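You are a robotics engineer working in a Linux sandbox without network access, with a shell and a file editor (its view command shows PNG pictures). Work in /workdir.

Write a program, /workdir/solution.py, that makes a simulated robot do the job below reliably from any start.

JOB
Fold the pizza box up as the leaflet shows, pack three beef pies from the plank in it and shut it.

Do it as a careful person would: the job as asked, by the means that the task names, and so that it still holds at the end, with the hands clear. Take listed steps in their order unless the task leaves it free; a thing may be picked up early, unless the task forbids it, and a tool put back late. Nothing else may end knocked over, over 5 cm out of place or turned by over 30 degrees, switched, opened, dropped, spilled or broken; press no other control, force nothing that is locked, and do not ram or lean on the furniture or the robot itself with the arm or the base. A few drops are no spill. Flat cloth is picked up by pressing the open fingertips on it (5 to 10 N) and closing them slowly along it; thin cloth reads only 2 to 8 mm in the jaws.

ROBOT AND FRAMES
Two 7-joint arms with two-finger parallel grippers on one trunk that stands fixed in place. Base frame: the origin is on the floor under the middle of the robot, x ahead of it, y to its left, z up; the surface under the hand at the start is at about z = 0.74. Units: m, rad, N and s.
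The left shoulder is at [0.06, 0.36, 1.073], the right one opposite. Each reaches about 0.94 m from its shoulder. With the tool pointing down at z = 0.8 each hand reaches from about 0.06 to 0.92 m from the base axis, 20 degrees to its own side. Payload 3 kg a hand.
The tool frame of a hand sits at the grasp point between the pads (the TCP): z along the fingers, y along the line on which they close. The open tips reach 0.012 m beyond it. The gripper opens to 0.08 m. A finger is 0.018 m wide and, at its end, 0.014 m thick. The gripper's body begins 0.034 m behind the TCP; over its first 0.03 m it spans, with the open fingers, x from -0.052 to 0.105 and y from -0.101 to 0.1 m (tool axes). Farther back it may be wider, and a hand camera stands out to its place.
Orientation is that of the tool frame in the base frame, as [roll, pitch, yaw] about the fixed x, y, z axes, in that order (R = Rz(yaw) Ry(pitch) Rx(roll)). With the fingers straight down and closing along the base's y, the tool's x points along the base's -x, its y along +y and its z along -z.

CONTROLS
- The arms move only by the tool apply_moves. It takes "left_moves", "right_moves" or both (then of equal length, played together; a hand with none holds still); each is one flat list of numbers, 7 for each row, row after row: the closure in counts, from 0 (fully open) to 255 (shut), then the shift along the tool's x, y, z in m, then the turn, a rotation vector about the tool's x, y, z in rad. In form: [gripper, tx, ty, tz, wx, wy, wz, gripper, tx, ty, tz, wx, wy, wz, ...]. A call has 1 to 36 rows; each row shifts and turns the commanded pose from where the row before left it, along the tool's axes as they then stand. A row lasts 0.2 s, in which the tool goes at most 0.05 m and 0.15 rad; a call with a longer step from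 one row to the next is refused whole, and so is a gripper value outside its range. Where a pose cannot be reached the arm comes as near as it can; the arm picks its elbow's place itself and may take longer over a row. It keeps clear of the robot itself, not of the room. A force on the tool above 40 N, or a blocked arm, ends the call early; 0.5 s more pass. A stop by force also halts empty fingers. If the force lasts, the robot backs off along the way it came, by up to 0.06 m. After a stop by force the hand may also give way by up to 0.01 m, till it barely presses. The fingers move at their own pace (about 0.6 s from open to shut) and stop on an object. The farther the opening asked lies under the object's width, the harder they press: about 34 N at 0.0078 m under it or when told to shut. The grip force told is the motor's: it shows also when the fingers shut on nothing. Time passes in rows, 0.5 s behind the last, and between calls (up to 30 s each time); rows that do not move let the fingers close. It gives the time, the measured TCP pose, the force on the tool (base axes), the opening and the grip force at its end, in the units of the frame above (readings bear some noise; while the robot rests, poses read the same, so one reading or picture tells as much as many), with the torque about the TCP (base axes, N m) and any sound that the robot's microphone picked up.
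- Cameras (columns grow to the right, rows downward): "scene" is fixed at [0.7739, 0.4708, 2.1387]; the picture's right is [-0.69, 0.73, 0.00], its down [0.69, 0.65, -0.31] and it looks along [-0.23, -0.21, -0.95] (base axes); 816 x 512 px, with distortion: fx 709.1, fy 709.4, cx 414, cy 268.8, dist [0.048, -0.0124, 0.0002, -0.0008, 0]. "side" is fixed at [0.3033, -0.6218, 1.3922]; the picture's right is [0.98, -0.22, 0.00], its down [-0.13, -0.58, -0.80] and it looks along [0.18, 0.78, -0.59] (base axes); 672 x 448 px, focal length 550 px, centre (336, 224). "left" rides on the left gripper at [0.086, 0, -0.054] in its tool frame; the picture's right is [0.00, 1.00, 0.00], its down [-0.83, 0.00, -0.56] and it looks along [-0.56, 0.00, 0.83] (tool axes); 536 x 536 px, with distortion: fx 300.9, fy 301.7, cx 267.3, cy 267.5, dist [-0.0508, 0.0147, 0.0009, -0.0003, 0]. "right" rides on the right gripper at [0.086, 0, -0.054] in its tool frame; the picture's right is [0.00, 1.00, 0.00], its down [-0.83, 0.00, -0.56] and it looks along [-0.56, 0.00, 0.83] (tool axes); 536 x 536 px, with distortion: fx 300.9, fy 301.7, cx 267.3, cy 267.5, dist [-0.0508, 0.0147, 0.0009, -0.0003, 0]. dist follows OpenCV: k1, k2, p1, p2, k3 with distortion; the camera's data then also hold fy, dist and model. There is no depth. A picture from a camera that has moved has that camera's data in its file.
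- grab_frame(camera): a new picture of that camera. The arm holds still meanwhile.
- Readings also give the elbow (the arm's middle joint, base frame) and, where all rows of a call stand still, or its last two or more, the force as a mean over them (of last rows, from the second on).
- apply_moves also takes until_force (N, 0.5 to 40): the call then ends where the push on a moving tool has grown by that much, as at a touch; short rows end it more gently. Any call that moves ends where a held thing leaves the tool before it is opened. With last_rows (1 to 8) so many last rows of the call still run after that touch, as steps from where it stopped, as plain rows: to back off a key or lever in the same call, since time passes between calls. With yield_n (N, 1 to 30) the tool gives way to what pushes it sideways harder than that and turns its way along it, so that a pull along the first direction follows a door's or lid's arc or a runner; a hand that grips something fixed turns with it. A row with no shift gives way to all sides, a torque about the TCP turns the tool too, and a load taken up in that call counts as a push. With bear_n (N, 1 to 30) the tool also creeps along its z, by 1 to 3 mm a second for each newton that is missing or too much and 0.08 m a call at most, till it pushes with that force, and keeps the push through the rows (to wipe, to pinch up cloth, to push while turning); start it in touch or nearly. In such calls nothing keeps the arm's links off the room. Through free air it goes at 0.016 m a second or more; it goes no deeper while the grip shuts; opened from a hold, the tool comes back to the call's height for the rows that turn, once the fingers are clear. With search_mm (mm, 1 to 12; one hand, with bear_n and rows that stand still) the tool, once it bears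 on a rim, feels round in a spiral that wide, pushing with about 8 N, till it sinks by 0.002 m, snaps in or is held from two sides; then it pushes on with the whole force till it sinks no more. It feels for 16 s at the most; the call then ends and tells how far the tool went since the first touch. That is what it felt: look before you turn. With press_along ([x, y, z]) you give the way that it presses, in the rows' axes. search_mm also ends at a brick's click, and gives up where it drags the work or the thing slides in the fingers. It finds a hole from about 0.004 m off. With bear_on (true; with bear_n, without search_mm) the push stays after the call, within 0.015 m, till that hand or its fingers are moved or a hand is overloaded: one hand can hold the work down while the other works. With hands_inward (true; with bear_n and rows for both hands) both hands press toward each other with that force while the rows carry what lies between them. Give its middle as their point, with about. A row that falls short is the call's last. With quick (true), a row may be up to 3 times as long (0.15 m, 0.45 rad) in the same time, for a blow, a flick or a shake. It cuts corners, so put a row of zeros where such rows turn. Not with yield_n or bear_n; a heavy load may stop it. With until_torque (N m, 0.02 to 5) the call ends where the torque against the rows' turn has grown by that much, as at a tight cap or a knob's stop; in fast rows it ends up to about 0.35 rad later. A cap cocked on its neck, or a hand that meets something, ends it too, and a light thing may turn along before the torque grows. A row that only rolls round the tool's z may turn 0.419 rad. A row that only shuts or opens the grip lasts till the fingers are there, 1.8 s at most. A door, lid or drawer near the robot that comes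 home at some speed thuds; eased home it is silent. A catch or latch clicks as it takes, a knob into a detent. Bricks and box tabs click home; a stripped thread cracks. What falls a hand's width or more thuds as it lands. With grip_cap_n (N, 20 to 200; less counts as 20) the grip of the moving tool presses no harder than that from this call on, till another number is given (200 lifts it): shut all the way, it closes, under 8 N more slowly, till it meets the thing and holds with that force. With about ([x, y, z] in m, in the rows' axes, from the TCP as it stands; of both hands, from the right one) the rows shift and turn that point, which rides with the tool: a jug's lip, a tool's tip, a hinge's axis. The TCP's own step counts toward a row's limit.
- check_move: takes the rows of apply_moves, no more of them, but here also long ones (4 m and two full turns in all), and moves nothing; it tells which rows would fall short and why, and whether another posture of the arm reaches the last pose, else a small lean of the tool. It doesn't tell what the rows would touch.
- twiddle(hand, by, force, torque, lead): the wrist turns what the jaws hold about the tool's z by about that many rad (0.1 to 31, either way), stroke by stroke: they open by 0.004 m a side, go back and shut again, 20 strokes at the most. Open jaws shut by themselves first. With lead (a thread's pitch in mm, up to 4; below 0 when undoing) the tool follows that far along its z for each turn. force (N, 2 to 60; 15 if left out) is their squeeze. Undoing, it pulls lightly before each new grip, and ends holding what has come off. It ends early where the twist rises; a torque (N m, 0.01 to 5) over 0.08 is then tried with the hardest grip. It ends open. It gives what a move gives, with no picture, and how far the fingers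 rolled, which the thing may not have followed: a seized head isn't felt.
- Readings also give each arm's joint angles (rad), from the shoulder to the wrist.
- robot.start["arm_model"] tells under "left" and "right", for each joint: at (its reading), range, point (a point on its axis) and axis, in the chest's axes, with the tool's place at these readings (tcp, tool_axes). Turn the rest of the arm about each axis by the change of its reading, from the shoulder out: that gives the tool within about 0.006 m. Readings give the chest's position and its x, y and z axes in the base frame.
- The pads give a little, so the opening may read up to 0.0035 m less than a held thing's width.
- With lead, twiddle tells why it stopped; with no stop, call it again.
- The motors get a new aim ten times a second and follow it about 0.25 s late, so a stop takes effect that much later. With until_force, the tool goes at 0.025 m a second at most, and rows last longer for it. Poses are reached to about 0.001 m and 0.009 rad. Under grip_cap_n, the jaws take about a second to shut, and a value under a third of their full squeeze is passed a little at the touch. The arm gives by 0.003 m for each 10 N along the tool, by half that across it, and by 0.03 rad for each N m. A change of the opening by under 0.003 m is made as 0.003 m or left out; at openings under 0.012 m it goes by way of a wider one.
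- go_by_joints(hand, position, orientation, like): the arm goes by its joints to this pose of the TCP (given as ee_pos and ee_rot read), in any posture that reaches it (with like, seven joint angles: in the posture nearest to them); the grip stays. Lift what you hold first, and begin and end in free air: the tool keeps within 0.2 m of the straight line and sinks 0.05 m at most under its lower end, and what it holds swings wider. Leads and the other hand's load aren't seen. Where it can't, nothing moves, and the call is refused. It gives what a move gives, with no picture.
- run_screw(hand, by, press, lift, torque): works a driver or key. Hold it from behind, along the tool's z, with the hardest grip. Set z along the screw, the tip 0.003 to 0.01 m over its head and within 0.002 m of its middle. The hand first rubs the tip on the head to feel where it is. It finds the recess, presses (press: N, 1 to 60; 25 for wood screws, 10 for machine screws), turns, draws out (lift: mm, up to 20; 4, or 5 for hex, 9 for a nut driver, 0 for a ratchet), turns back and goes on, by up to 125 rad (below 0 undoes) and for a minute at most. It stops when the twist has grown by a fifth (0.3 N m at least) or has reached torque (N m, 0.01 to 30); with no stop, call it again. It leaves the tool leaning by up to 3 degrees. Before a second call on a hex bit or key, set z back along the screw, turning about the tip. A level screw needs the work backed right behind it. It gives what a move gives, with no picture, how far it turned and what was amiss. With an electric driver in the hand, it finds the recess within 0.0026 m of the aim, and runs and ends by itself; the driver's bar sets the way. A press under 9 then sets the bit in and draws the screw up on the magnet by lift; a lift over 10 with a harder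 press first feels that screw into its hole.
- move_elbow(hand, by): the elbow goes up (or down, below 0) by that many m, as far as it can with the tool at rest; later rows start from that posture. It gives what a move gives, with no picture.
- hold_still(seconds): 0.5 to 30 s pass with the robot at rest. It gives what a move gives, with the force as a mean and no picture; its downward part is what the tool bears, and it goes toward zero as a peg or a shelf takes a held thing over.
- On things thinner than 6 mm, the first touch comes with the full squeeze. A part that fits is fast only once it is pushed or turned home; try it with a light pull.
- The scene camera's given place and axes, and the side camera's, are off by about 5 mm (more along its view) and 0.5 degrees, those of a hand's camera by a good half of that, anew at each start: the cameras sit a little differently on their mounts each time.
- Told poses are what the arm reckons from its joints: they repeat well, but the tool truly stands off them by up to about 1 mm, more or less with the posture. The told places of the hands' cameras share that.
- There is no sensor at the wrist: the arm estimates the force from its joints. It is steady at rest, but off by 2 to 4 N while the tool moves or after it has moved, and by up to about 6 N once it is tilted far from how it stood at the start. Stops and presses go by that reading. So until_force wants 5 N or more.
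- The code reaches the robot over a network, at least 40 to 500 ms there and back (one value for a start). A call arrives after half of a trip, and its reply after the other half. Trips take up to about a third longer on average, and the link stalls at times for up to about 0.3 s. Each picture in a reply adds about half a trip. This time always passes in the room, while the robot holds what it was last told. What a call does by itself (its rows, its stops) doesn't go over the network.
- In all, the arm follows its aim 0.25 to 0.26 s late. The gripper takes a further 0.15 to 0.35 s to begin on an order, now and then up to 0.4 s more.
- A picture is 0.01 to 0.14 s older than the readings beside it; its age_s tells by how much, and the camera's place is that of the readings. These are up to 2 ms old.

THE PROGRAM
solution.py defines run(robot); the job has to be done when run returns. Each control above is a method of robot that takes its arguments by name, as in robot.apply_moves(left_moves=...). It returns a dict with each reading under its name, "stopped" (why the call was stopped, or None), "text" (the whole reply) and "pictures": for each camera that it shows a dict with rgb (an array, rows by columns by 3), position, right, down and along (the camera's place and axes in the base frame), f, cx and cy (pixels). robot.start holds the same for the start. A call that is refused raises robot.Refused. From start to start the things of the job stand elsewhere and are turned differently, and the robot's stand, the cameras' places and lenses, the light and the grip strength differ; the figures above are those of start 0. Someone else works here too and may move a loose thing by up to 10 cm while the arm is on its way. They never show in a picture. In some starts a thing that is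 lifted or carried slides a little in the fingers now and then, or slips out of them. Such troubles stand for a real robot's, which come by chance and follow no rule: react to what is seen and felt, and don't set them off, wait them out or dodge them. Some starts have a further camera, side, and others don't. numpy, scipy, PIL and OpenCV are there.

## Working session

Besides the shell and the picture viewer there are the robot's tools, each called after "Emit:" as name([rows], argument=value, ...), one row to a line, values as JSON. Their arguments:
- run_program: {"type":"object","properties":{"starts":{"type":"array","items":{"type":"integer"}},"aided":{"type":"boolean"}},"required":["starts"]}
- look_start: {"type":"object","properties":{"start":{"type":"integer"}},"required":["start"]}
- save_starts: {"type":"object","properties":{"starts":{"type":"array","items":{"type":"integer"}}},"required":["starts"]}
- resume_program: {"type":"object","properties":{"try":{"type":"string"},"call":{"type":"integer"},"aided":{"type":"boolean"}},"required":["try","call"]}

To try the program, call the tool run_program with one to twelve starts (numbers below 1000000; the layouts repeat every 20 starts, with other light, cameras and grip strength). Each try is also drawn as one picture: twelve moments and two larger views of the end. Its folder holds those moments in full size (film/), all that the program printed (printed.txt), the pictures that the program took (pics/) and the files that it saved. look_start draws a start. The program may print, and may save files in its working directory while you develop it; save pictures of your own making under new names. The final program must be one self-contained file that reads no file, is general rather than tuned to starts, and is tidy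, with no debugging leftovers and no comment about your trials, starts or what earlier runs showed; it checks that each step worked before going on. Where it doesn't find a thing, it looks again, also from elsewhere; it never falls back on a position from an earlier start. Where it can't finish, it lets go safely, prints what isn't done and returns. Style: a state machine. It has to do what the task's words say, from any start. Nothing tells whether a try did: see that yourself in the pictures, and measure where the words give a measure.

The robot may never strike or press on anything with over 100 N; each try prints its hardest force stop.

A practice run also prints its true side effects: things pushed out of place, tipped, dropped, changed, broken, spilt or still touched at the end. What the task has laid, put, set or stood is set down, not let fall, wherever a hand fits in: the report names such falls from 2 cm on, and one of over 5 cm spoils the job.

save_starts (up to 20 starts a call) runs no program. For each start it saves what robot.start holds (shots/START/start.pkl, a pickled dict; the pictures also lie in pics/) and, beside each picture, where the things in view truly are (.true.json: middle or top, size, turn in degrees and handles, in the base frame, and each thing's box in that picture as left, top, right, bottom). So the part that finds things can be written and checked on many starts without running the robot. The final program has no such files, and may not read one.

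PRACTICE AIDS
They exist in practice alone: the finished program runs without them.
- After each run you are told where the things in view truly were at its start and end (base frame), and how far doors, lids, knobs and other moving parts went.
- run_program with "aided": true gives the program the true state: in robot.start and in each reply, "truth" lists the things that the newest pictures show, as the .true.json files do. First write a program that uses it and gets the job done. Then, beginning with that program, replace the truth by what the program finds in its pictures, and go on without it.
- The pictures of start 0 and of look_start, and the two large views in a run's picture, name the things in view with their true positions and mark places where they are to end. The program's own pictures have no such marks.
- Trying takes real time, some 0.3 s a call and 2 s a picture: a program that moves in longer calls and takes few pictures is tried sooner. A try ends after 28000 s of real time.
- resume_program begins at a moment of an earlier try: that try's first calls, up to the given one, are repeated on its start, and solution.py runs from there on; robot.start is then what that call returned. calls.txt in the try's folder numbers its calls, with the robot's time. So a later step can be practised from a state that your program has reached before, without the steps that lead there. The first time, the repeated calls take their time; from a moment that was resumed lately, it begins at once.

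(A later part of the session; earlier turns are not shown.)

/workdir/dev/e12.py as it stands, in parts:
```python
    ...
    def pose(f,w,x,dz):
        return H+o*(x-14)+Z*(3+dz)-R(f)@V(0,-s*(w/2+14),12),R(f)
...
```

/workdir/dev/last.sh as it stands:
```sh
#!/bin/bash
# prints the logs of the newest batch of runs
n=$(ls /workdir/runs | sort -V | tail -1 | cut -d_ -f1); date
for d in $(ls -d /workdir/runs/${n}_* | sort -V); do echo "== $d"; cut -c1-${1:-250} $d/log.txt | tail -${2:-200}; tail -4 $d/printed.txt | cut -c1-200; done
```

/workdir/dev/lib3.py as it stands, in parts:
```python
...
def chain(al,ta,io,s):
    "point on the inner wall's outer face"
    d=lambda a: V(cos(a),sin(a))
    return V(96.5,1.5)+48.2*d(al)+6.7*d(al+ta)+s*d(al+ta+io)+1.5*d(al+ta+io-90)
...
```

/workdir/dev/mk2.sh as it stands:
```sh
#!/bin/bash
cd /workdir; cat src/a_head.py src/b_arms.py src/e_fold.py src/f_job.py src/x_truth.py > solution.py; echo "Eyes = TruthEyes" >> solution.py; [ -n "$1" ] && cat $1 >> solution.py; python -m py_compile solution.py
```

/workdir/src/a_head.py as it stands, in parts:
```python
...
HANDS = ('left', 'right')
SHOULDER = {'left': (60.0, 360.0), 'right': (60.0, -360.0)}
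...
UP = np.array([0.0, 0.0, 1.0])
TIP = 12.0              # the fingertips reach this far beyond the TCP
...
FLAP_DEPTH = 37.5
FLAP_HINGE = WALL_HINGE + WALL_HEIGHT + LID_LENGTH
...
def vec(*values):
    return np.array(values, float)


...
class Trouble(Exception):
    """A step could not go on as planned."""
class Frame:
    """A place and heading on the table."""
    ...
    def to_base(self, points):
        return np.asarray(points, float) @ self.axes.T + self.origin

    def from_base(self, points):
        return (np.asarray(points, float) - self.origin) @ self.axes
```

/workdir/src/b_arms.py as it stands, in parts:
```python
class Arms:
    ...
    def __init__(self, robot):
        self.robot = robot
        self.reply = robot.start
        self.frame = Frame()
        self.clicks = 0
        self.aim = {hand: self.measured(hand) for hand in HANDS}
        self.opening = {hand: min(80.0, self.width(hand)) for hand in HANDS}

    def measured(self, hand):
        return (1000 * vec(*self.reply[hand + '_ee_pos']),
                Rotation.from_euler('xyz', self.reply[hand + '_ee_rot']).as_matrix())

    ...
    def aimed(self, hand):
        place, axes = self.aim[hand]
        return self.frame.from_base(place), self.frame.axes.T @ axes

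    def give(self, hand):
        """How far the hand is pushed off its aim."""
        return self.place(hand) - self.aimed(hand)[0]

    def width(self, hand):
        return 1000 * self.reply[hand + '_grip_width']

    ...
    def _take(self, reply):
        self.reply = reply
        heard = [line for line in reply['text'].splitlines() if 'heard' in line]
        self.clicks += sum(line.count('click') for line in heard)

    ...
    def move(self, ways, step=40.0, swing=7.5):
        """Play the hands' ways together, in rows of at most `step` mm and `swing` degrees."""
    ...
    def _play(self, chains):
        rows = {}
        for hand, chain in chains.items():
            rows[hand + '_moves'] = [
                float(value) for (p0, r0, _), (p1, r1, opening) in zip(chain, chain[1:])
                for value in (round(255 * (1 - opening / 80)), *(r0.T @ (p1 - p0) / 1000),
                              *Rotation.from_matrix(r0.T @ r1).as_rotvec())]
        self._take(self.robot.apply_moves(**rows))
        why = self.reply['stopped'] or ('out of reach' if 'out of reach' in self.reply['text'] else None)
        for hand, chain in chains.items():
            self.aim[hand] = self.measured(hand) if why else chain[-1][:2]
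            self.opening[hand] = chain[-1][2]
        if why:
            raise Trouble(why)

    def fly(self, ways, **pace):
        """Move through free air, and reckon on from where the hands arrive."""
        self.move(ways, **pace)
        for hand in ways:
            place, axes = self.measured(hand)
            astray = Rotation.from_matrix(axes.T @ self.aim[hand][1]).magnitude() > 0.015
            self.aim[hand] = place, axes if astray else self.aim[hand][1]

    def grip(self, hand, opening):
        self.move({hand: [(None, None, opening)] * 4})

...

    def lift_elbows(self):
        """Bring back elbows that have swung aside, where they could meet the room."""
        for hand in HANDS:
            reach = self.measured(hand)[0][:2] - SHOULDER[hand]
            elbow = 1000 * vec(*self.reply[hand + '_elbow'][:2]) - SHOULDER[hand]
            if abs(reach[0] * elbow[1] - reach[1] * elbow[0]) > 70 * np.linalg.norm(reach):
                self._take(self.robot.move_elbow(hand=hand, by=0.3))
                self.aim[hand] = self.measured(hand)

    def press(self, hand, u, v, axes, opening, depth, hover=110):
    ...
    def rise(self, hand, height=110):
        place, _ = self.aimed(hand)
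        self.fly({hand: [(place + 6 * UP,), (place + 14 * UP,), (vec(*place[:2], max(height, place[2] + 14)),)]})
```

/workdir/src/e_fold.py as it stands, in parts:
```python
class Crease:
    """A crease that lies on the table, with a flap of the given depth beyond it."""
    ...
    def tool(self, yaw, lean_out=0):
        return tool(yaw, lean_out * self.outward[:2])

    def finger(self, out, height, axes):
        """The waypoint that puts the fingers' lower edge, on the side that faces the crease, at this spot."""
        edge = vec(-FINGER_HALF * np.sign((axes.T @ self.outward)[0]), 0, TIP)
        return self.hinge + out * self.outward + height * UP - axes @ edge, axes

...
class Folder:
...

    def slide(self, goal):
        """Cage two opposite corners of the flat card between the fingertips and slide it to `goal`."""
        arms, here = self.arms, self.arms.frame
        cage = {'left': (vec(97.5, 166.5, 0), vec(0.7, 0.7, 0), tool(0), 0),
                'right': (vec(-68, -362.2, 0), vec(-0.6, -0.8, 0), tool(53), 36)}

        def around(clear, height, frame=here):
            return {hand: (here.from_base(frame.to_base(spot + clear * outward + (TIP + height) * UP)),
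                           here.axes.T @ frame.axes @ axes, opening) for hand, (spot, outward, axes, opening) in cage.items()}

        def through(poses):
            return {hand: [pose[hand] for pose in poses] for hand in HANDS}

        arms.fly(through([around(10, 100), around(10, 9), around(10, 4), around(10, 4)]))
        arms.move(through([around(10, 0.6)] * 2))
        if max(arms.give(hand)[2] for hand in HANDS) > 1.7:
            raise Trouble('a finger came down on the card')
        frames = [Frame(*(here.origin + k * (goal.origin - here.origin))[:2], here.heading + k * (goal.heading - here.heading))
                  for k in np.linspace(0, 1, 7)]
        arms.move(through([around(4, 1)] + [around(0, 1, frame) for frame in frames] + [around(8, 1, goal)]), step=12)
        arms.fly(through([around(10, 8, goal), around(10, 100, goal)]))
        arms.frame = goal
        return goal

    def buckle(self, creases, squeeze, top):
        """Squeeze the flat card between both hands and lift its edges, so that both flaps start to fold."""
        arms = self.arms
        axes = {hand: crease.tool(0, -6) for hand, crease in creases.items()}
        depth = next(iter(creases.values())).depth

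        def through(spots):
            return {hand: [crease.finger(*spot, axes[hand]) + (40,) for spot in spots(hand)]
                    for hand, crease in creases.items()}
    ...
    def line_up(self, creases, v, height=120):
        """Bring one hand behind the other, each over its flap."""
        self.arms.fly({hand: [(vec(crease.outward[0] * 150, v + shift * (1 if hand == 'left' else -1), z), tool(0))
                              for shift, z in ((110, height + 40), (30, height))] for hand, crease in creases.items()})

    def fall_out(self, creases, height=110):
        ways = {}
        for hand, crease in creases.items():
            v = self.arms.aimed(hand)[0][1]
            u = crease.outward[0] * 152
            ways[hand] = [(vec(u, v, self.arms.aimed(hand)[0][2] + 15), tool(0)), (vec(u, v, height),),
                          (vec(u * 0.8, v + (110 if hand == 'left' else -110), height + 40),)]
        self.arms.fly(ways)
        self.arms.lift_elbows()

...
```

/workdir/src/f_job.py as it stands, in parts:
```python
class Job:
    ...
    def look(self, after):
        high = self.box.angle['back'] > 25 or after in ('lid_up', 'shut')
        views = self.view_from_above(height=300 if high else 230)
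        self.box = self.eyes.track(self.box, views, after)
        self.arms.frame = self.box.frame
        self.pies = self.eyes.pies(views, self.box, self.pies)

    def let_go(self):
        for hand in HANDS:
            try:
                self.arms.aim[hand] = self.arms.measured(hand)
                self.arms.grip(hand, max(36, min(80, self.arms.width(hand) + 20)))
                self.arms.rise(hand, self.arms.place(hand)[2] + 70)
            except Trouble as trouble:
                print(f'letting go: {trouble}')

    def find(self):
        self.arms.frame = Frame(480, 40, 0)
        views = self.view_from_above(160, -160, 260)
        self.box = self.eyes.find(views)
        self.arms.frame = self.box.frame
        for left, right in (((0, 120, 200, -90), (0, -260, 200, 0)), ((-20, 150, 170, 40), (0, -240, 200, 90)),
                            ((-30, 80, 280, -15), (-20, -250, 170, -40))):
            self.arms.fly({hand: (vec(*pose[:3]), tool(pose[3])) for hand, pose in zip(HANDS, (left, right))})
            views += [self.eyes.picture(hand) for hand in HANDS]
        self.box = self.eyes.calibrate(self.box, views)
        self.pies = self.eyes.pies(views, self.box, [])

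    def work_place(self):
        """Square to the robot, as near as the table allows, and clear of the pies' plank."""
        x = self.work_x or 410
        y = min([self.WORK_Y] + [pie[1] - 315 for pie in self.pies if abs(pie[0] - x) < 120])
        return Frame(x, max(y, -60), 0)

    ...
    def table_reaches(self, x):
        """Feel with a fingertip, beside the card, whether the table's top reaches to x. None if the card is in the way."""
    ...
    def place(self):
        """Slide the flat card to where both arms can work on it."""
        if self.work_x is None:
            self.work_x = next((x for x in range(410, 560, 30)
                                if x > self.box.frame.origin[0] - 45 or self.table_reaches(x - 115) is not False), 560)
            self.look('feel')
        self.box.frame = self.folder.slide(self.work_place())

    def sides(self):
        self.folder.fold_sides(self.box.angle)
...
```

Emit:
run_program(starts=[15], aided=true)

```text
start 15: the program ran to its end; ended at 122 s after 70 calls; force stops 1, the hardest at 40 N; side effects: none; picture: runs/052_start15/film.png
truly, at the start (base frame, m): pizza box middle [0.387, 0.09, 0.741], turned -175.0 degrees; beef pie middle [0.513, 0.53, 0.766], turned -144.0 degrees; pizza box inside top [0.388, 0.088, 0.743], turned -175.0 degrees; beef pie middle [0.378, 0.388, 0.766], turned 136.0 degrees; beef pie middle [0.436, 0.467, 0.766], turned 176.0 degrees; plank middle [0.441, 0.463, 0.746], turned -44.0 degrees; pizza box left side middle [0.503, 0.101, 0.741], turned to 0.0 degrees (shut 90.0, open 0.0); pizza box left back ear middle [0.513, -0.019, 0.741], turned to 0.0 degrees (shut 90.0, open 0.0); pizza box left front ear middle [0.491, 0.222, 0.741],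 turned to -0.0 degrees (shut 90.0, open 0.0); pizza box back wall middle [0.398, -0.03, 0.741], turned to -0.0 degrees (shut 90.0, open 0.0); pizza box front wall middle [0.376, 0.21, 0.741], turned to -0.0 degrees (shut 90.0, open 0.0); pizza box wall top middle [0.374, 0.238, 0.741], turned to -0.0 degrees (shut 90.0, open 0.0); pizza box inner wall middle [0.371, 0.264, 0.741], turned to 0.0 degrees (shut 90.0, open 0.0); box leaflet middle [0.692, -0.086, 0.873], turned -95.0 degrees; pizza box right side middle [0.272, 0.079, 0.741], turned to 0.0 degrees (shut 90.0, open 0.0); pizza box left lid wing middle [0.515, -0.139, 0.741], turned to 0.0 degrees (shut 90.0, open 0.0)
truly, at the end (base frame, m): pizza box middle [0.381, -0.02, 0.742], turned 180.0 degrees; beef pie middle [0.513, 0.53, 0.766], turned -144.0 degrees; pizza box inside top [0.381, -0.022, 0.743], turned 180.0 degrees; beef pie middle [0.378, 0.388, 0.766], turned 136.0 degrees; beef pie middle [0.436, 0.467, 0.766], turned 176.0 degrees; pizza box left front ear middle [0.485, 0.101, 0.763], turned to 14.2 degrees (shut 90.0, open 0.0); pizza box right back ear middle [0.286, -0.14, 0.765], turned to -0.8 degrees (shut 90.0, open 0.0); pizza box left side middle [0.49, -0.02, 0.759], turned to 44.7 degrees (shut 90.0, open 0.0); pizza box right side middle [0.286, -0.02, 0.765], turned to 81.4 degrees (shut 90.0, open 0.0); pizza box right lid wing middle [0.275, -0.259, 0.742], turned to 1.2 degrees (shut 90.0, open 0.0); pizza box front wall middle [0.381, 0.101, 0.742], turned to 0.3 degrees (shut 90.0, open 0.0); pizza box back wall middle [0.381, -0.141, 0.742], turned to -0.0 degrees (shut 90.0, open 0.0); pizza box wall top middle [0.381, 0.128, 0.742], turned to -0.0 degrees (shut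 90.0, open 0.0); box leaflet middle [0.692, -0.086, 0.873], turned -95.0 degrees; pizza box inner wall middle [0.381, 0.155, 0.742], turned to 0.0 degrees (shut 90.0, open 0.0); pizza box lid middle [0.381, -0.256, 0.741], turned to 0.0 degrees (shut 90.0, open 0.0)
truly, parts that move: pizza box left side turns from 90 (shut) to 0 (open) degrees: 0 at the start, 0 to 80.7 on the way, 44.7 at the end; pizza box left back ear turns from 90 (shut) to 0 (open) degrees: 0 at the start, 0 to 0.1 on the way, 0.1 at the end; pizza box left front ear turns from 90 (shut) to 0 (open) degrees: -0 at the start, -0 to 15.5 on the way, 14.2 at the end; pizza box back wall turns from 90 (shut) to 0 (open) degrees: -0 at the start, -0.4 to 2.4 on the way, -0 at the end; pizza box front wall turns from 90 (shut) to 0 (open) degrees: -0 at the start, -0 to 1.2 on the way, 0.3 at the end; pizza box wall top turns from 90 (shut) to 0 (open) degrees: -0 at the start, -0 to -0 on the way, -0 at the end; pizza box inner wall turns from 90 (shut) to 0 (open) degrees: 0 at the start, 0 to 0.1 on the way, 0 at the end; pizza box right side turns from 90 (shut) to 0 (open) degrees: 0 at the start, 0 to 138.6 on the way, 81.4 at the end
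place: stopped in row 15 (left hand): the force on the tool passed its limit at 40 N (the readings are from after the stop); the commanded pose is now the measured one
sides: out of reach
sides: out of reach
```

```bash
cd /workdir && dev/last.sh
```

```text
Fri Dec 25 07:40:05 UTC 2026
== /workdir/runs/052_start15
first         t=3 box 387 90 5.2 
calib         t=16 box 387 90 5.2 
find          t=19 box 387 90 5.2 
feel          t=21 box 387 90 5.2 
STOP 29 slide/place l[123 61 13] e[0 0 0] F[2 3 -1] w5 r[-88 -458 13] e[0 0 0] F[-0 -1 -1] w36 elb 25 15 
    stopped in row 15 (left hand): the force on the tool passed its limit at 40 N (the readings are from after the
  TROUBLE stopped in row 15 (left hand): the force on the tool passed its limit at 40 N (t
place         t=41 box 409 -7 0.3 fFe=16
place         t=54 box 410 -18 -0.2 
sides         t=102 box 381 -20 -0.0 fS=45 nS=81
STOP 106 line_up/fold_sides l[150 109 160] e[0 0 0] F[0 -0 0] w80 r[-132 -126 168] e[0 0 0] F[-0 -0 0] w80 elb 23 319 
     right hand out of reach, approached as far as the arm can: row 6 (row 6: joint 1, 2 at its end (1 is at the shoulder); short by 0.025 m and 0.035 rad)
  TROUBLE out of reach
sides         t=113 box 381 -20 -0.0 
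STOP 117 line_up/fold_sides l[151 110 160] e[0 0 0] F[0 2 -0] w80 r[-132 -129 171] e[0 0 0] F[0 -0 0] w80 elb 23 318 
     right hand out of reach, approached as far as the arm can: row 5 (row 5: joint 1, 2 at its end (1 is at the shoulder); short by 0.029 m and 0.035 rad)
  TROUBLE out of reach
place: stopped in row 15 (left hand): the force on the tool passed its limit at 40 N (the readings are from after the stop); the commanded pose is now the measured one
sides: out of reach
sides: out of reach
```

```bash
cd /workdir && cut -c1-200 runs/052_start15/trace.txt | sed -n 7,50p
```

```text
25 slide/place l[104 173 15] e[-0.9 -0.4 -0.6] F[1 1 0] w0 r[-74 -370 17] e[0.3 0 0.7] F[-1 -1 1] w36 elb 21 33 
26 slide/place l[105 173 12] e[0.3 -0.3 -0.3] F[1 2 1] w0 r[-74 -370 13] e[0.2 0.2 0.5] F[-1 -1 0] w36 elb 21 29 
STOP 29 slide/place l[123 61 13] e[0 0 0] F[2 3 -1] w5 r[-88 -458 13] e[0 0 0] F[-0 -1 -1] w36 elb 25 15 
31 grip/let_go l[125 67 13] e[2.6 6.1 0.2] F[7 22 2] w33 elb 22 17 
33 rise/let_go l[122 58 82] e[-1.1 -2.6 -1 ] F[1 -0 -1] w36 elb 21 14 fFe=16
34 grip/let_go r[-87 -455 13] e[-0.2 -0.1 0.1] F[0 -0 -0] w56 elb 21 14 
38 rise/let_go r[-87 -456 83] e[-0.6 -0.3 -0 ] F[-0 0 -1] w56 elb 21 235 
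41 view_from_above/look l[-31 81 230] e[-0.7 1 -0.1] F[3 1 -0] w80 r[-30 -250 230] e[0.2 -0.5 -0.3] F[-1 -1 -0] w80 elb -41 292 
47 slide/place l[106 174 17] e[1.1 0.3 0.7] F[-0 2 -0] w0 r[-74 -369 16] e[0.3 0.9 -0.2] F[-1 -1 1] w37 elb 26 256 
48 slide/place l[104 173 13] e[-0.4 -0.1 0.1] F[0 3 -0] w0 r[-74 -370 13] e[-0.2 0.1 0.1] F[-1 -0 0] w37 elb 25 257 
50 slide/place l[104 158 14] e[-1 -0.4 0.5] F[0 1 -1] w0 r[-73 -382 13] e[-0.1 -0.7 -0.1] F[1 -0 -0] w37 elb 26 259 
52 slide/place l[105 159 112] e[-1.2 -0.4 -0.3] F[0 2 -0] w0 r[-74 -384 112] e[0.5 -0.6 -0.5] F[-0 -1 -1] w37 elb 19 224 
54 view_from_above/look l[-30 80 230] e[-0.4 0.3 0.5] F[3 2 -1] w80 r[-30 -250 230] e[-0.5 0 0.3] F[-0 -0 -1] w80 elb -24 286 
58 line_up/fold_sides l[151 29 120] e[0.9 -1.1 0.1] F[1 1 -0] w80 r[-150 -31 120] e[-0.2 -0.5 0.4] F[0 0 1] w80 elb 35 319 
61 buckle/fold_sides l[153 0 16] e[0.1 0.3 0.2] F[1 2 -0] w40 r[-153 1 16] e[-0.7 1 0.3] F[0 -0 -0] w40 elb 27 195 
63 buckle/fold_sides l[147 2 17] e[5.4 1.8 1.4] F[14 1 -2] w40 r[-146 0 16] e[-4.7 0.3 -1.3] F[-13 -0 -1] w40 elb 25 193 
66 buckle/fold_sides l[155 1 24] e[0.2 0.8 -0.4] F[-0 2 0] w40 r[-155 -0 25] e[-0.5 -0.4 -0.1] F[-1 -1 1] w40 elb 27 189 fS=14 nS=14
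68 overbend_side/fold_sides l[152 0 18] e[0.1 0.3 -0.2] F[-0 2 -0] w40 r[-152 -1 14] e[0.1 -0.5 0.2] F[1 -1 0] w40 elb 41 219 
72 overbend_side/fold_sides l[91 2 44] e[15.3 2 8.1] F[35 3 5] w40 r[-158 2 13] e[-10.7 1.7 -0.6] F[-28 -1 4] w40 elb 57 215 fS=78 nS=21 back=2
82 overbend_side/fold_sides l[155 -0 48] e[-0.8 -0.2 0.6] F[1 2 1] w40 elb 39 219 nS=14 fS=43 back=-0
83 overbend_side/fold_sides r[-153 1 17] e[-1.7 0.9 -0.5] F[-3 -1 -0] w40 l[118 0 18] e[1.1 0.5 0.4] F[4 -0 2] w40 elb 61 205 fS=59 nS=12
87 overbend_side/fold_sides r[-76 -0 38] e[-0.9 -0.2 1.3] F[-9 1 5] w40 l[106 1 17] e[1.7 0.7 -0.7] F[8 1 -1] w40 elb 62 230 fS=81 nS=137 nBe=-2 nFe=-2
97 overbend_side/fold_sides r[-155 -1 48] e[1.4 -1.3 0.4] F[-1 1 -0] w40 elb 63 198 fS=47 nS=81
99 fall_out/fold_sides l[121 111 150] e[-0.9 0.9 -0.4] F[1 1 -1] w40 r[-122 -111 150] e[-0.2 0.6 0 ] F[-1 1 -1] w40 elb 23 213 fS=45
102 view_from_above/look l[-30 80 229] e[0.1 -0.3 -0.6] F[1 1 -2] w80 r[-29 -250 230] e[1.2 -0.4 -0.2] F[-0 -1 -0] w80 elb -26 224 
STOP 106 line_up/fold_sides l[150 109 160] e[0 0 0] F[0 -0 0] w80 r[-132 -126 168] e[0 0 0] F[-0 -0 0] w80 elb 23 319 
107 grip/let_go l[150 109 160] e[-0.1 0.4 -0.4] F[0 1 -0] w80 elb 22 320 
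108 rise/let_go l[150 109 230] e[0.1 0.4 -0.2] F[1 1 -2] w80 elb 11 320 
110 grip/let_go r[-132 -126 168] e[0 -0.1 0 ] F[-1 -0 -1] w80 elb 11 320 
111 rise/let_go r[-133 -125 238] e[-0.6 0.3 0.2] F[-1 -0 -1] w80 elb 11 318 
113 view_from_above/look l[-31 80 230] e[-0.5 -0.1 0.4] F[1 2 -0] w80 r[-30 -250 231] e[0.3 -0.4 0.6] F[-1 1 -1] w80 elb -36 295 
STOP 117 line_up/fold_sides l[151 110 160] e[0 0 0] F[0 2 -0] w80 r[-132 -129 171] e[0 0 0] F[0 -0 0] w80 elb 23 318 
118 grip/let_go l[151 110 160] e[-0.5 -0.1 -0.2] F[0 3 -0] w80 elb 23 319 
120 rise/let_go l[150 110 230] e[-0.9 -0.1 -0.1] F[1 2 -1] w80 elb 11 318 
121 grip/let_go r[-131 -130 170] e[-0.1 -0.1 0.1] F[-0 0 -1] w80 elb 11 319 
122 rise/let_go r[-132 -130 241] e[-0.5 -0.7 0.7] F[-0 -1 -1] w80 elb 11 318 
```

View /workdir/runs/052_start15/film.png

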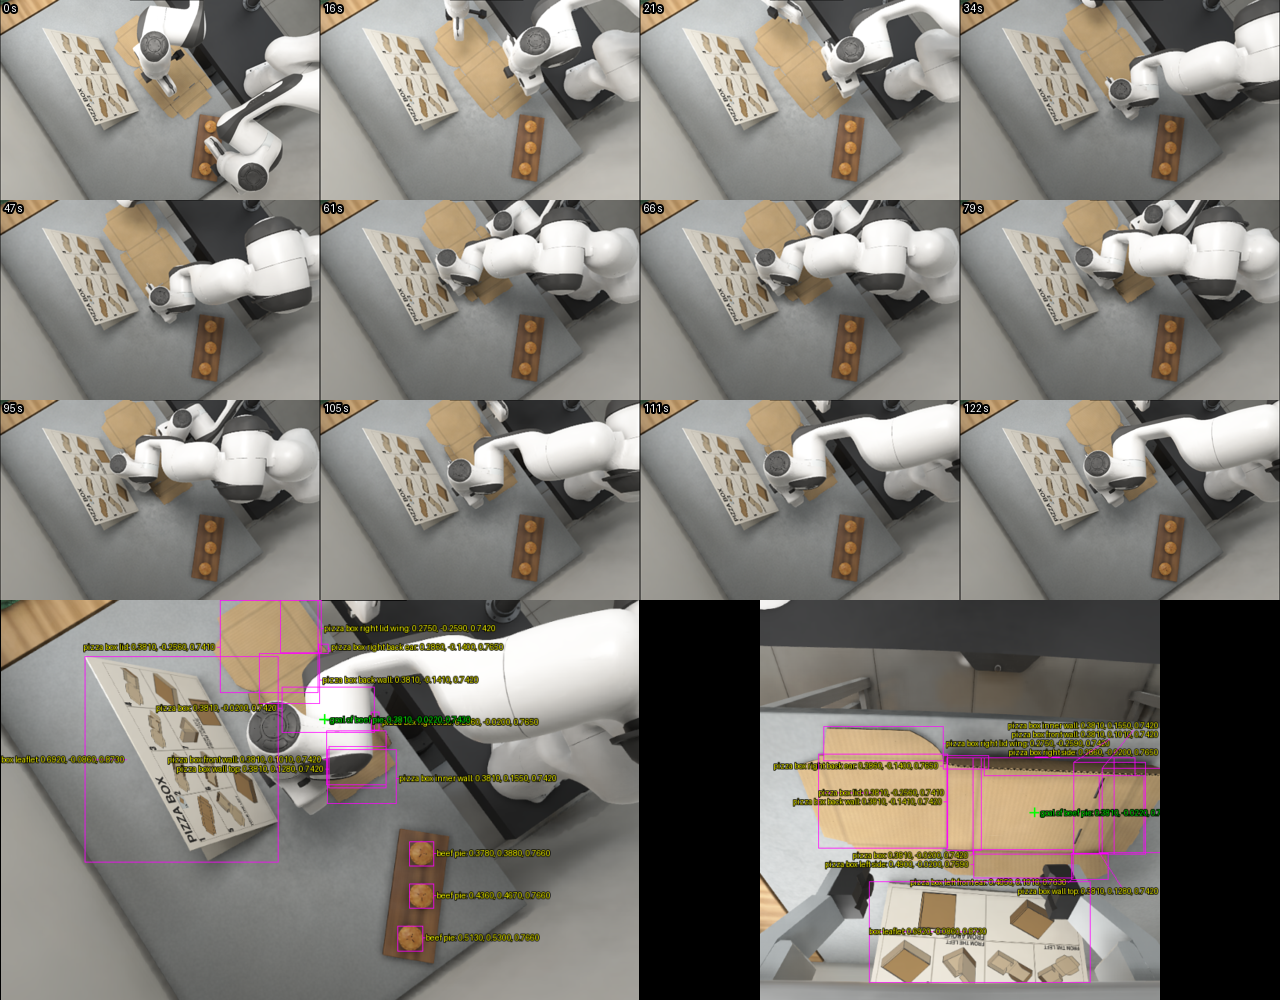

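```bash
cd /workdir && python - <<'E'
s=open('src/e_fold.py').read()
a=s.index("    def slide(self"); b=s.index("    def buckle(self")
s=s[:a]+'''    def slide(self, goal):
        """Cage two opposite corners of the flat card between the fingertips and slide it to `goal`."""
        arms, here = self.arms, self.arms.frame
        corner = Crease((-70.5, -FLAP_HINGE - FLAP_DEPTH), (-0.6, -0.8), 0)

        def cage(clear, height, frame=here):
            poses = {'left': (vec(97.5 + 0.7 * clear, 166.5 + 0.7 * clear, TIP + height), tool(0), 0),
                     'right': corner.finger(clear - 13, height, corner.tool(53, -14)) + (36,)}
            return {hand: (here.from_base(frame.to_base(place)), here.axes.T @ frame.axes @ axes, opening)
                    for hand, (place, axes, opening) in poses.items()}

        def through(*poses):
            return {hand: [pose[hand] for pose in poses] for hand in HANDS}

        arms.fly(through(cage(10, 100), cage(10, 9), cage(10, 4), cage(10, 4)))
        arms.move(through(cage(10, 0.5), cage(10, 0.5)))
        if max(arms.give(hand)[2] for hand in HANDS) > 1.8:
            raise Trouble('a finger came down on the card')
        arms.move(through(cage(10, 1.6), cage(4, 1.6), cage(0, 1.6)))
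        travel = max(np.linalg.norm(cage(0, 0, goal)[hand][0] - cage(0, 0)[hand][0]) for hand in HANDS)
        try:
            for share in np.r_[np.arange(12, travel, 36) / travel, 1]:
                arms.trust_heights()
                frame = Frame(*(here.origin + share * (goal.origin - here.origin))[:2],
                              here.heading + share * (goal.heading - here.heading))
                arms.move(cage(0, 1.6, frame), step=6)
        finally:
            free = {hand: arms.aimed(hand)[0] + cage(10, 0.5, frame)[hand][0] - cage(0, 0, frame)[hand][0] for hand in HANDS}
            arms.fly({hand: [(place,), (place,), (place + 8 * UP,), (place + 50 * UP,)] for hand, place in free.items()})
        arms.frame = goal

'''+s[b:]
s=s.replace('''        self.arms.fly({hand: [(vec(crease.outward[0] * 150, v + shift * (1 if hand == 'left' else -1), z), tool(0))
                              for shift, z in ((110, height + 40), (30, height))] for hand, crease in creases.items()})''',
'''        self.arms.fly({hand: [(vec(crease.outward[0] * out, v + shift * (1 if hand == 'left' else -1), z), tool(0))
                              for out, shift, z in ((90, 130, height + 40), (140, 70, height + 20), (150, 20, height))]
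                       for hand, crease in creases.items()})''')
s=s.replace('''            ways[hand] = [(vec(u, v, self.arms.aimed(hand)[0][2] + 15), tool(0)), (vec(u, v, height),),
                          (vec(u * 0.8, v + (110 if hand == 'left' else -110), height + 40),)]''',
'''            aside = 1 if hand == 'left' else -1
            ways[hand] = [(vec(u, v, self.arms.aimed(hand)[0][2] + 15), tool(0)), (vec(u, v, height),),
                          (vec(u * 0.92, v + 70 * aside, height + 20),), (vec(u * 0.6, v + 130 * aside, height + 40),)]''')
open('src/e_fold.py','w').write(s)

s=open('src/b_arms.py').read()
s=s.replace('''        self.opening = {hand: min(80.0, self.width(hand)) for hand in HANDS}
''','''        self.opening = {hand: min(80.0, self.width(hand)) for hand in HANDS}
        self.trail = {hand: [] for hand in HANDS}       # the poses passed since the hand was last in free air
''')
s=s.replace('''        for hand, chain in chains.items():
            self.aim[hand] = self.measured(hand) if why else chain[-1][:2]
            self.opening[hand] = chain[-1][2]
''','''        for hand, chain in chains.items():
            self.aim[hand] = self.measured(hand) if why else chain[-1][:2]
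            reached = np.argmin([np.linalg.norm(pose[0] - self.aim[hand][0]) for pose in chain]) if why else len(chain) - 1
            self.opening[hand] = chain[reached][2]
            self.trail[hand] += chain[:reached]
''')
s=s.replace('''        self.move(ways, **pace)
        for hand in ways:
''','''        try:
            self.move(ways, **pace)
        finally:
            for hand in ways:
                self.trail[hand] = []
        for hand in ways:
''')
s=s.replace('''    def grip(self, hand, opening):''','''    def trust_heights(self):
        for hand, (place, axes) in self.aim.items():
            self.aim[hand] = vec(*place[:2], self.measured(hand)[0][2]), axes

    def back_out(self):
        """Retrace the hands' ways to where they last were in free air."""
        ways = {hand: [(self.frame.from_base(p), self.frame.axes.T @ r, w) for p, r, w in trail[::-1]]
                for hand, trail in self.trail.items() if trail}
        if ways:
            self.fly(ways)

    def grip(self, hand, opening):''')
s=s.replace('''    def lift_elbows(self):
        """Bring back elbows that have swung aside, where they could meet the room."""
        for hand in HANDS:
            reach = self.measured(hand)[0][:2] - SHOULDER[hand]
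            elbow = 1000 * vec(*self.reply[hand + '_elbow'][:2]) - SHOULDER[hand]
            if abs(reach[0] * elbow[1] - reach[1] * elbow[0]) > 70 * np.linalg.norm(reach):
                self._take(self.robot.move_elbow(hand=hand, by=0.3))
                self.aim[hand] = self.measured(hand)
''','''    def elbow_aside(self, hand):
        reach = self.measured(hand)[0][:2] - SHOULDER[hand]
        elbow = 1000 * vec(*self.reply[hand + '_elbow'][:2]) - SHOULDER[hand]
        return abs(reach[0] * elbow[1] - reach[1] * elbow[0]) / np.linalg.norm(reach)

    def lift_elbows(self):
        """Bring back elbows that have swung aside, where they could meet the room."""
        for hand in HANDS:
            if self.elbow_aside(hand) > 70:
                self._take(self.robot.move_elbow(hand=hand, by=0.3))
                self.aim[hand] = self.measured(hand)
            if self.elbow_aside(hand) > 150 and self.place(hand)[2] > 200:
                place, axes = self.measured(hand)
                mirror, reach = (-1 if hand == 'left' else 1), place[:2] - SHOULDER[hand]
                bearing, yaw = np.arctan2(reach[1], reach[0]), np.arctan2(-axes[0, 1], axes[1, 1])
                like = [mirror * bearing, 0, 0, 2.3, 0, 0.9, mirror * (bearing - yaw)]
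                try:
                    self._take(self.robot.go_by_joints(hand=hand, position=list(place / 1000), like=like,
                                                       orientation=self.reply[hand + '_ee_rot']))
                except self.robot.Refused:
                    continue
                self.aim[hand] = self.measured(hand)
''')
open('src/b_arms.py','w').write(s)

s=open('src/f_job.py').read()
s=s.replace("        self.box.frame = self.folder.slide(self.work_place())\n","        self.folder.slide(self.work_place())\n        self.box.frame = self.arms.frame\n")
s=s.replace('''            self.work_x = next((x for x in range(410, 560, 30)
                                if x > self.box.frame.origin[0] - 45 or self.table_reaches(x - 115) is not False), 560)
            self.look('feel')
''','''            found_x = self.box.frame.origin[0]
            self.work_x = next((x for x in np.arange(np.clip(found_x + 20, 405, 435), 560, 30)
                                if x > found_x - 45 or self.table_reaches(x - 115) is not False), 560)
            self.look('feel')
''')
s=s.replace("x = self.work_x or 410","x = self.work_x or 435")
s=s.replace('''        y = min([self.WORK_Y] + [pie[1] - 315 for pie in self.pies if abs(pie[0] - x) < 120])
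        return Frame(x, max(y, -60), 0)''','''        y = min([self.WORK_Y] + [pie[1] - 300 for pie in self.pies if abs(pie[0] - x) < 150])
        return Frame(x, max(y, -50), 0)''')
a=s.index("    def let_go(self)"); b=s.index("    def find(self)")
s=s[:a]+'''    def let_go(self):
        arms = self.arms
        for step in (arms.back_out, lambda: arms.rise('left', 150), lambda: arms.rise('right', 150)):
            try:
                step()
            except Trouble as trouble:
                print(f'letting go: {trouble}')

'''+s[b:]
open('src/f_job.py','w').write(s)
E
dev/mk2.sh
```

```text
(no output)
```

Emit:
run_program(starts=[15,11], aided=true)

```text
start 15: the program ran to its end; ended at 130 s after 68 calls; force stops 0; side effects: none; picture: runs/053_start15/film.png
truly, at the start (base frame, m): pizza box middle [0.387, 0.09, 0.741], turned -175.0 degrees; beef pie middle [0.513, 0.53, 0.766], turned -144.0 degrees; pizza box inside top [0.388, 0.088, 0.743], turned -175.0 degrees; beef pie middle [0.378, 0.388, 0.766], turned 136.0 degrees; beef pie middle [0.436, 0.467, 0.766], turned 176.0 degrees; plank middle [0.441, 0.463, 0.746], turned -44.0 degrees; pizza box left side middle [0.503, 0.101, 0.741], turned to 0.0 degrees (shut 90.0, open 0.0); pizza box left back ear middle [0.513, -0.019, 0.741], turned to 0.0 degrees (shut 90.0, open 0.0); pizza box left front ear middle [0.491, 0.222, 0.741], turned to -0.0 degrees (shut 90.0, open 0.0); pizza box back wall middle [0.398, -0.03, 0.741], turned to -0.0 degrees (shut 90.0, open 0.0); pizza box front wall middle [0.376, 0.21, 0.741], turned to -0.0 degrees (shut 90.0, open 0.0); pizza box wall top middle [0.374, 0.238, 0.741], turned to -0.0 degrees (shut 90.0, open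 0.0); pizza box inner wall middle [0.371, 0.264, 0.741], turned to 0.0 degrees (shut 90.0, open 0.0); box leaflet middle [0.692, -0.086, 0.873], turned -95.0 degrees; pizza box right side middle [0.272, 0.079, 0.741], turned to 0.0 degrees (shut 90.0, open 0.0); pizza box left lid wing middle [0.515, -0.139, 0.741], turned to 0.0 degrees (shut 90.0, open 0.0)
truly, at the end (base frame, m): pizza box middle [0.404, -0.023, 0.741], turned -179.0 degrees; beef pie middle [0.513, 0.53, 0.766], turned -144.0 degrees; pizza box inside top [0.404, -0.025, 0.743], turned -179.0 degrees; beef pie middle [0.378, 0.388, 0.766], turned 136.0 degrees; beef pie middle [0.436, 0.467, 0.766], turned 176.0 degrees; pizza box right front ear middle [0.298, 0.097, 0.762], turned to 0.0 degrees (shut 90.0, open 0.0); pizza box lid middle [0.41, -0.259, 0.741], turned to 0.0 degrees (shut 90.0, open 0.0); pizza box front wall middle [0.401, 0.097, 0.742], turned to 0.5 degrees (shut 90.0, open 0.0); pizza box right side middle [0.301, -0.026, 0.763], turned to 60.4 degrees (shut 90.0, open 0.0); pizza box wall top middle [0.401, 0.125, 0.742], turned to -0.0 degrees (shut 90.0, open 0.0); pizza box right lid wing middle [0.304, -0.265, 0.742], turned to 1.3 degrees (shut 90.0, open 0.0); pizza box left front ear middle [0.496, 0.101, 0.765], turned to -1.2 degrees (shut 90.0, open 0.0); pizza box inner wall middle [0.4, 0.152, 0.742], turned to -0.0 degrees (shut 90.0, open 0.0); pizza box lid flap middle [0.412, -0.37, 0.742], turned to 0.1 degrees (shut 90.0, open 0.0); pizza box left side middle [0.499, -0.021, 0.765], turned to 82.8 degrees (shut 90.0, open 0.0); pizza box right back ear middle [0.304, -0.146, 0.762], turned to 0.0 degrees (shut 90.0, open 0.0)
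truly, parts that move: pizza box left side turns from 90 (shut) to 0 (open) degrees: 0 at the start, 0 to 139.2 on the way, 82.8 at the end; pizza box left back ear turns from 90 (shut) to 0 (open) degrees: 0 at the start, -6.9 to 0 on the way, -1.3 at the end; pizza box left front ear turns from 90 (shut) to 0 (open) degrees: -0 at the start, -6.8 to 1.3 on the way, -1.2 at the end; pizza box back wall turns from 90 (shut) to 0 (open) degrees: -0 at the start, -0.6 to 1.5 on the way, -0 at the end; pizza box front wall turns from 90 (shut) to 0 (open) degrees: -0 at the start, -0 to 1.1 on the way, 0.5 at the end; pizza box wall top turns from 90 (shut) to 0 (open) degrees: -0 at the start, -0 to -0 on the way, -0 at the end; pizza box inner wall turns from 90 (shut) to 0 (open) degrees: 0 at the start, 0 to 0 on the way, -0 at the end; pizza box right side turns from 90 (shut) to 0 (open) degrees: 0 at the start, 0 to 108.7 on the way, 60.4 at the end
Not finished: the step "sides" did not succeed, and the steps after it are not done.

start 11: the program ran to its end; ended at 48 s after 37 calls; force stops 0; side effects: none; picture: runs/053_start11/film.png
truly, at the start (base frame, m): pizza box middle [0.67, 0.062, 0.741], turned 142.0 degrees; beef pie middle [0.676, 0.449, 0.766], turned -50.0 degrees; pizza box inside top [0.669, 0.061, 0.743], turned 142.0 degrees; beef pie middle [0.578, 0.461, 0.766], turned -10.0 degrees; beef pie middle [0.774, 0.46, 0.766], turned -90.0 degrees; pizza box back wall middle [0.597, -0.033, 0.741], turned to -0.0 degrees (shut 90.0, open 0.0); pizza box right back ear middle [0.506, 0.038, 0.741], turned to 0.0 degrees (shut 90.0, open 0.0); pizza box left back ear middle [0.688, -0.103, 0.741], turned to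 0.0 degrees (shut 90.0, open 0.0); pizza box lid middle [0.526, -0.124, 0.741], turned to 0.0 degrees (shut 90.0, open 0.0); pizza box right side middle [0.579, 0.133, 0.741], turned to 0.0 degrees (shut 90.0, open 0.0); pizza box left side middle [0.762, -0.008, 0.741], turned to 0.0 degrees (shut 90.0, open 0.0); pizza box right lid wing middle [0.44, -0.062, 0.741], turned to 0.0 degrees (shut 90.0, open 0.0); pizza box left lid wing middle [0.608, -0.192, 0.741], turned to 0.0 degrees (shut 90.0, open 0.0); pizza box front wall middle [0.744, 0.158, 0.741], turned to -0.0 degrees (shut 90.0, open 0.0); pizza box right front ear middle [0.654, 0.23, 0.741], turned to -0.0 degrees (shut 90.0, open 0.0); pizza box wall top middle [0.761, 0.18, 0.741], turned to -0.0 degrees (shut 90.0, open 0.0)
truly, at the end (base frame, m): pizza box middle [0.67, 0.062, 0.741], turned 142.0 degrees; beef pie middle [0.676, 0.449, 0.766], turned -50.0 degrees; pizza box inside top [0.669, 0.061, 0.743], turned 142.0 degrees; beef pie middle [0.578, 0.461, 0.766], turned -10.0 degrees; beef pie middle [0.774, 0.46, 0.766], turned -90.0 degrees; pizza box left front ear middle [0.837, 0.089, 0.741], turned to -0.0 degrees (shut 90.0, open 0.0); pizza box lid flap middle [0.458, -0.212, 0.741], turned to 0.0 degrees (shut 90.0, open 0.0); pizza box wall top middle [0.761, 0.18, 0.741], turned to -0.0 degrees (shut 90.0, open 0.0); box leaflet middle [1.001, 0.124, 0.873], turned -92.0 degrees; pizza box inner wall middle [0.778, 0.201, 0.741], turned to 0.0 degrees (shut 90.0, open 0.0); pizza box front wall middle [0.744, 0.158, 0.741], turned to -0.0 degrees (shut 90.0, open 0.0); pizza box right lid wing middle [0.44, -0.062, 0.741], turned to 0.0 degrees (shut 90.0, open 0.0); pizza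 box lid middle [0.526, -0.124, 0.741], turned to 0.0 degrees (shut 90.0, open 0.0); pizza box left side middle [0.762, -0.008, 0.741], turned to 0.0 degrees (shut 90.0, open 0.0); pizza box right front ear middle [0.654, 0.23, 0.741], turned to -0.0 degrees (shut 90.0, open 0.0); pizza box left lid wing middle [0.608, -0.192, 0.741], turned to 0.0 degrees (shut 90.0, open 0.0)
truly, parts that move: pizza box back wall turns from 90 (shut) to 0 (open) degrees: -0 at the start, -0 to -0 on the way, -0 at the end; pizza box right back ear turns from 90 (shut) to 0 (open) degrees: 0 at the start, 0 to 0 on the way, 0 at the end; pizza box left back ear turns from 90 (shut) to 0 (open) degrees: 0 at the start, 0 to 0 on the way, 0 at the end; pizza box lid turns from 90 (shut) to 0 (open) degrees: 0 at the start, 0 to 0 on the way, 0 at the end; pizza box right side turns from 90 (shut) to 0 (open) degrees: 0 at the start, 0 to 0 on the way, 0 at the end; pizza box left side turns from 90 (shut) to 0 (open) degrees: 0 at the start, 0 to 0 on the way, 0 at the end; pizza box right lid wing turns from 90 (shut) to 0 (open) degrees: 0 at the start, 0 to 0 on the way, 0 at the end; pizza box left lid wing turns from 90 (shut) to 0 (open) degrees: 0 at the start, 0 to 0 on the way, 0 at the end
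place: out of reach
place: out of reach
place: out of reach
```

```bash
cd /workdir && dev/last.sh
```

```text
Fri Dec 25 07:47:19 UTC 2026
== /workdir/runs/053_start11
first         t=2 box 670 62 -37.7 
calib         t=15 box 670 62 -37.7 
find          t=18 box 670 62 -37.7 
feel          t=29 box 670 62 -37.7 
STOP 31 slide/place l[85 160 128] e[0 0 0] F[-1 2 -0] w0 r[-72 -368 114] e[0 0 0] F[-0 -1 1] w36 elb 0 -3 
     left hand out of reach, approached as far as the arm can: row 6 (row 6: the arm is stretched; short by 0.028 m and 0.035 rad)
  TROUBLE out of reach
place         t=36 box 670 62 -37.7 
STOP 38 slide/place l[86 160 128] e[0 0 0] F[1 1 -3] w0 r[-71 -369 114] e[0 0 0] F[-0 -0 1] w36 elb 0 -2 
     left hand out of reach, approached as far as the arm can: row 6 (row 6: the arm is stretched; short by 0.029 m and 0.035 rad)
  TROUBLE out of reach
place         t=43 box 670 62 -37.7 
STOP 45 slide/place l[85 160 127] e[0 0 0] F[2 0 -1] w0 r[-72 -368 113] e[0 0 0] F[-1 -0 1] w36 elb 0 -3 
     left hand out of reach, approached as far as the arm can: row 6 (row 6: the arm is stretched; short by 0.029 m and 0.035 rad)
  TROUBLE out of reach
place: out of reach
place: out of reach
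place: out of reach
== /workdir/runs/053_start15
first         t=3 box 387 90 5.2 
calib         t=16 box 387 90 5.2 
find          t=19 box 387 90 5.2 
feel          t=21 box 387 90 5.2 
place         t=38 box 407 -19 -0.1 
sides         t=83 box 406 -21 0.5 fS=83 nS=40 fFe=-1
sides         t=106 box 405 -22 1.0 
sides         t=127 box 404 -23 1.3 nS=60
  TROUBLE None
Not finished: the step "sides" did not succeed, and the steps after it are not done.
```

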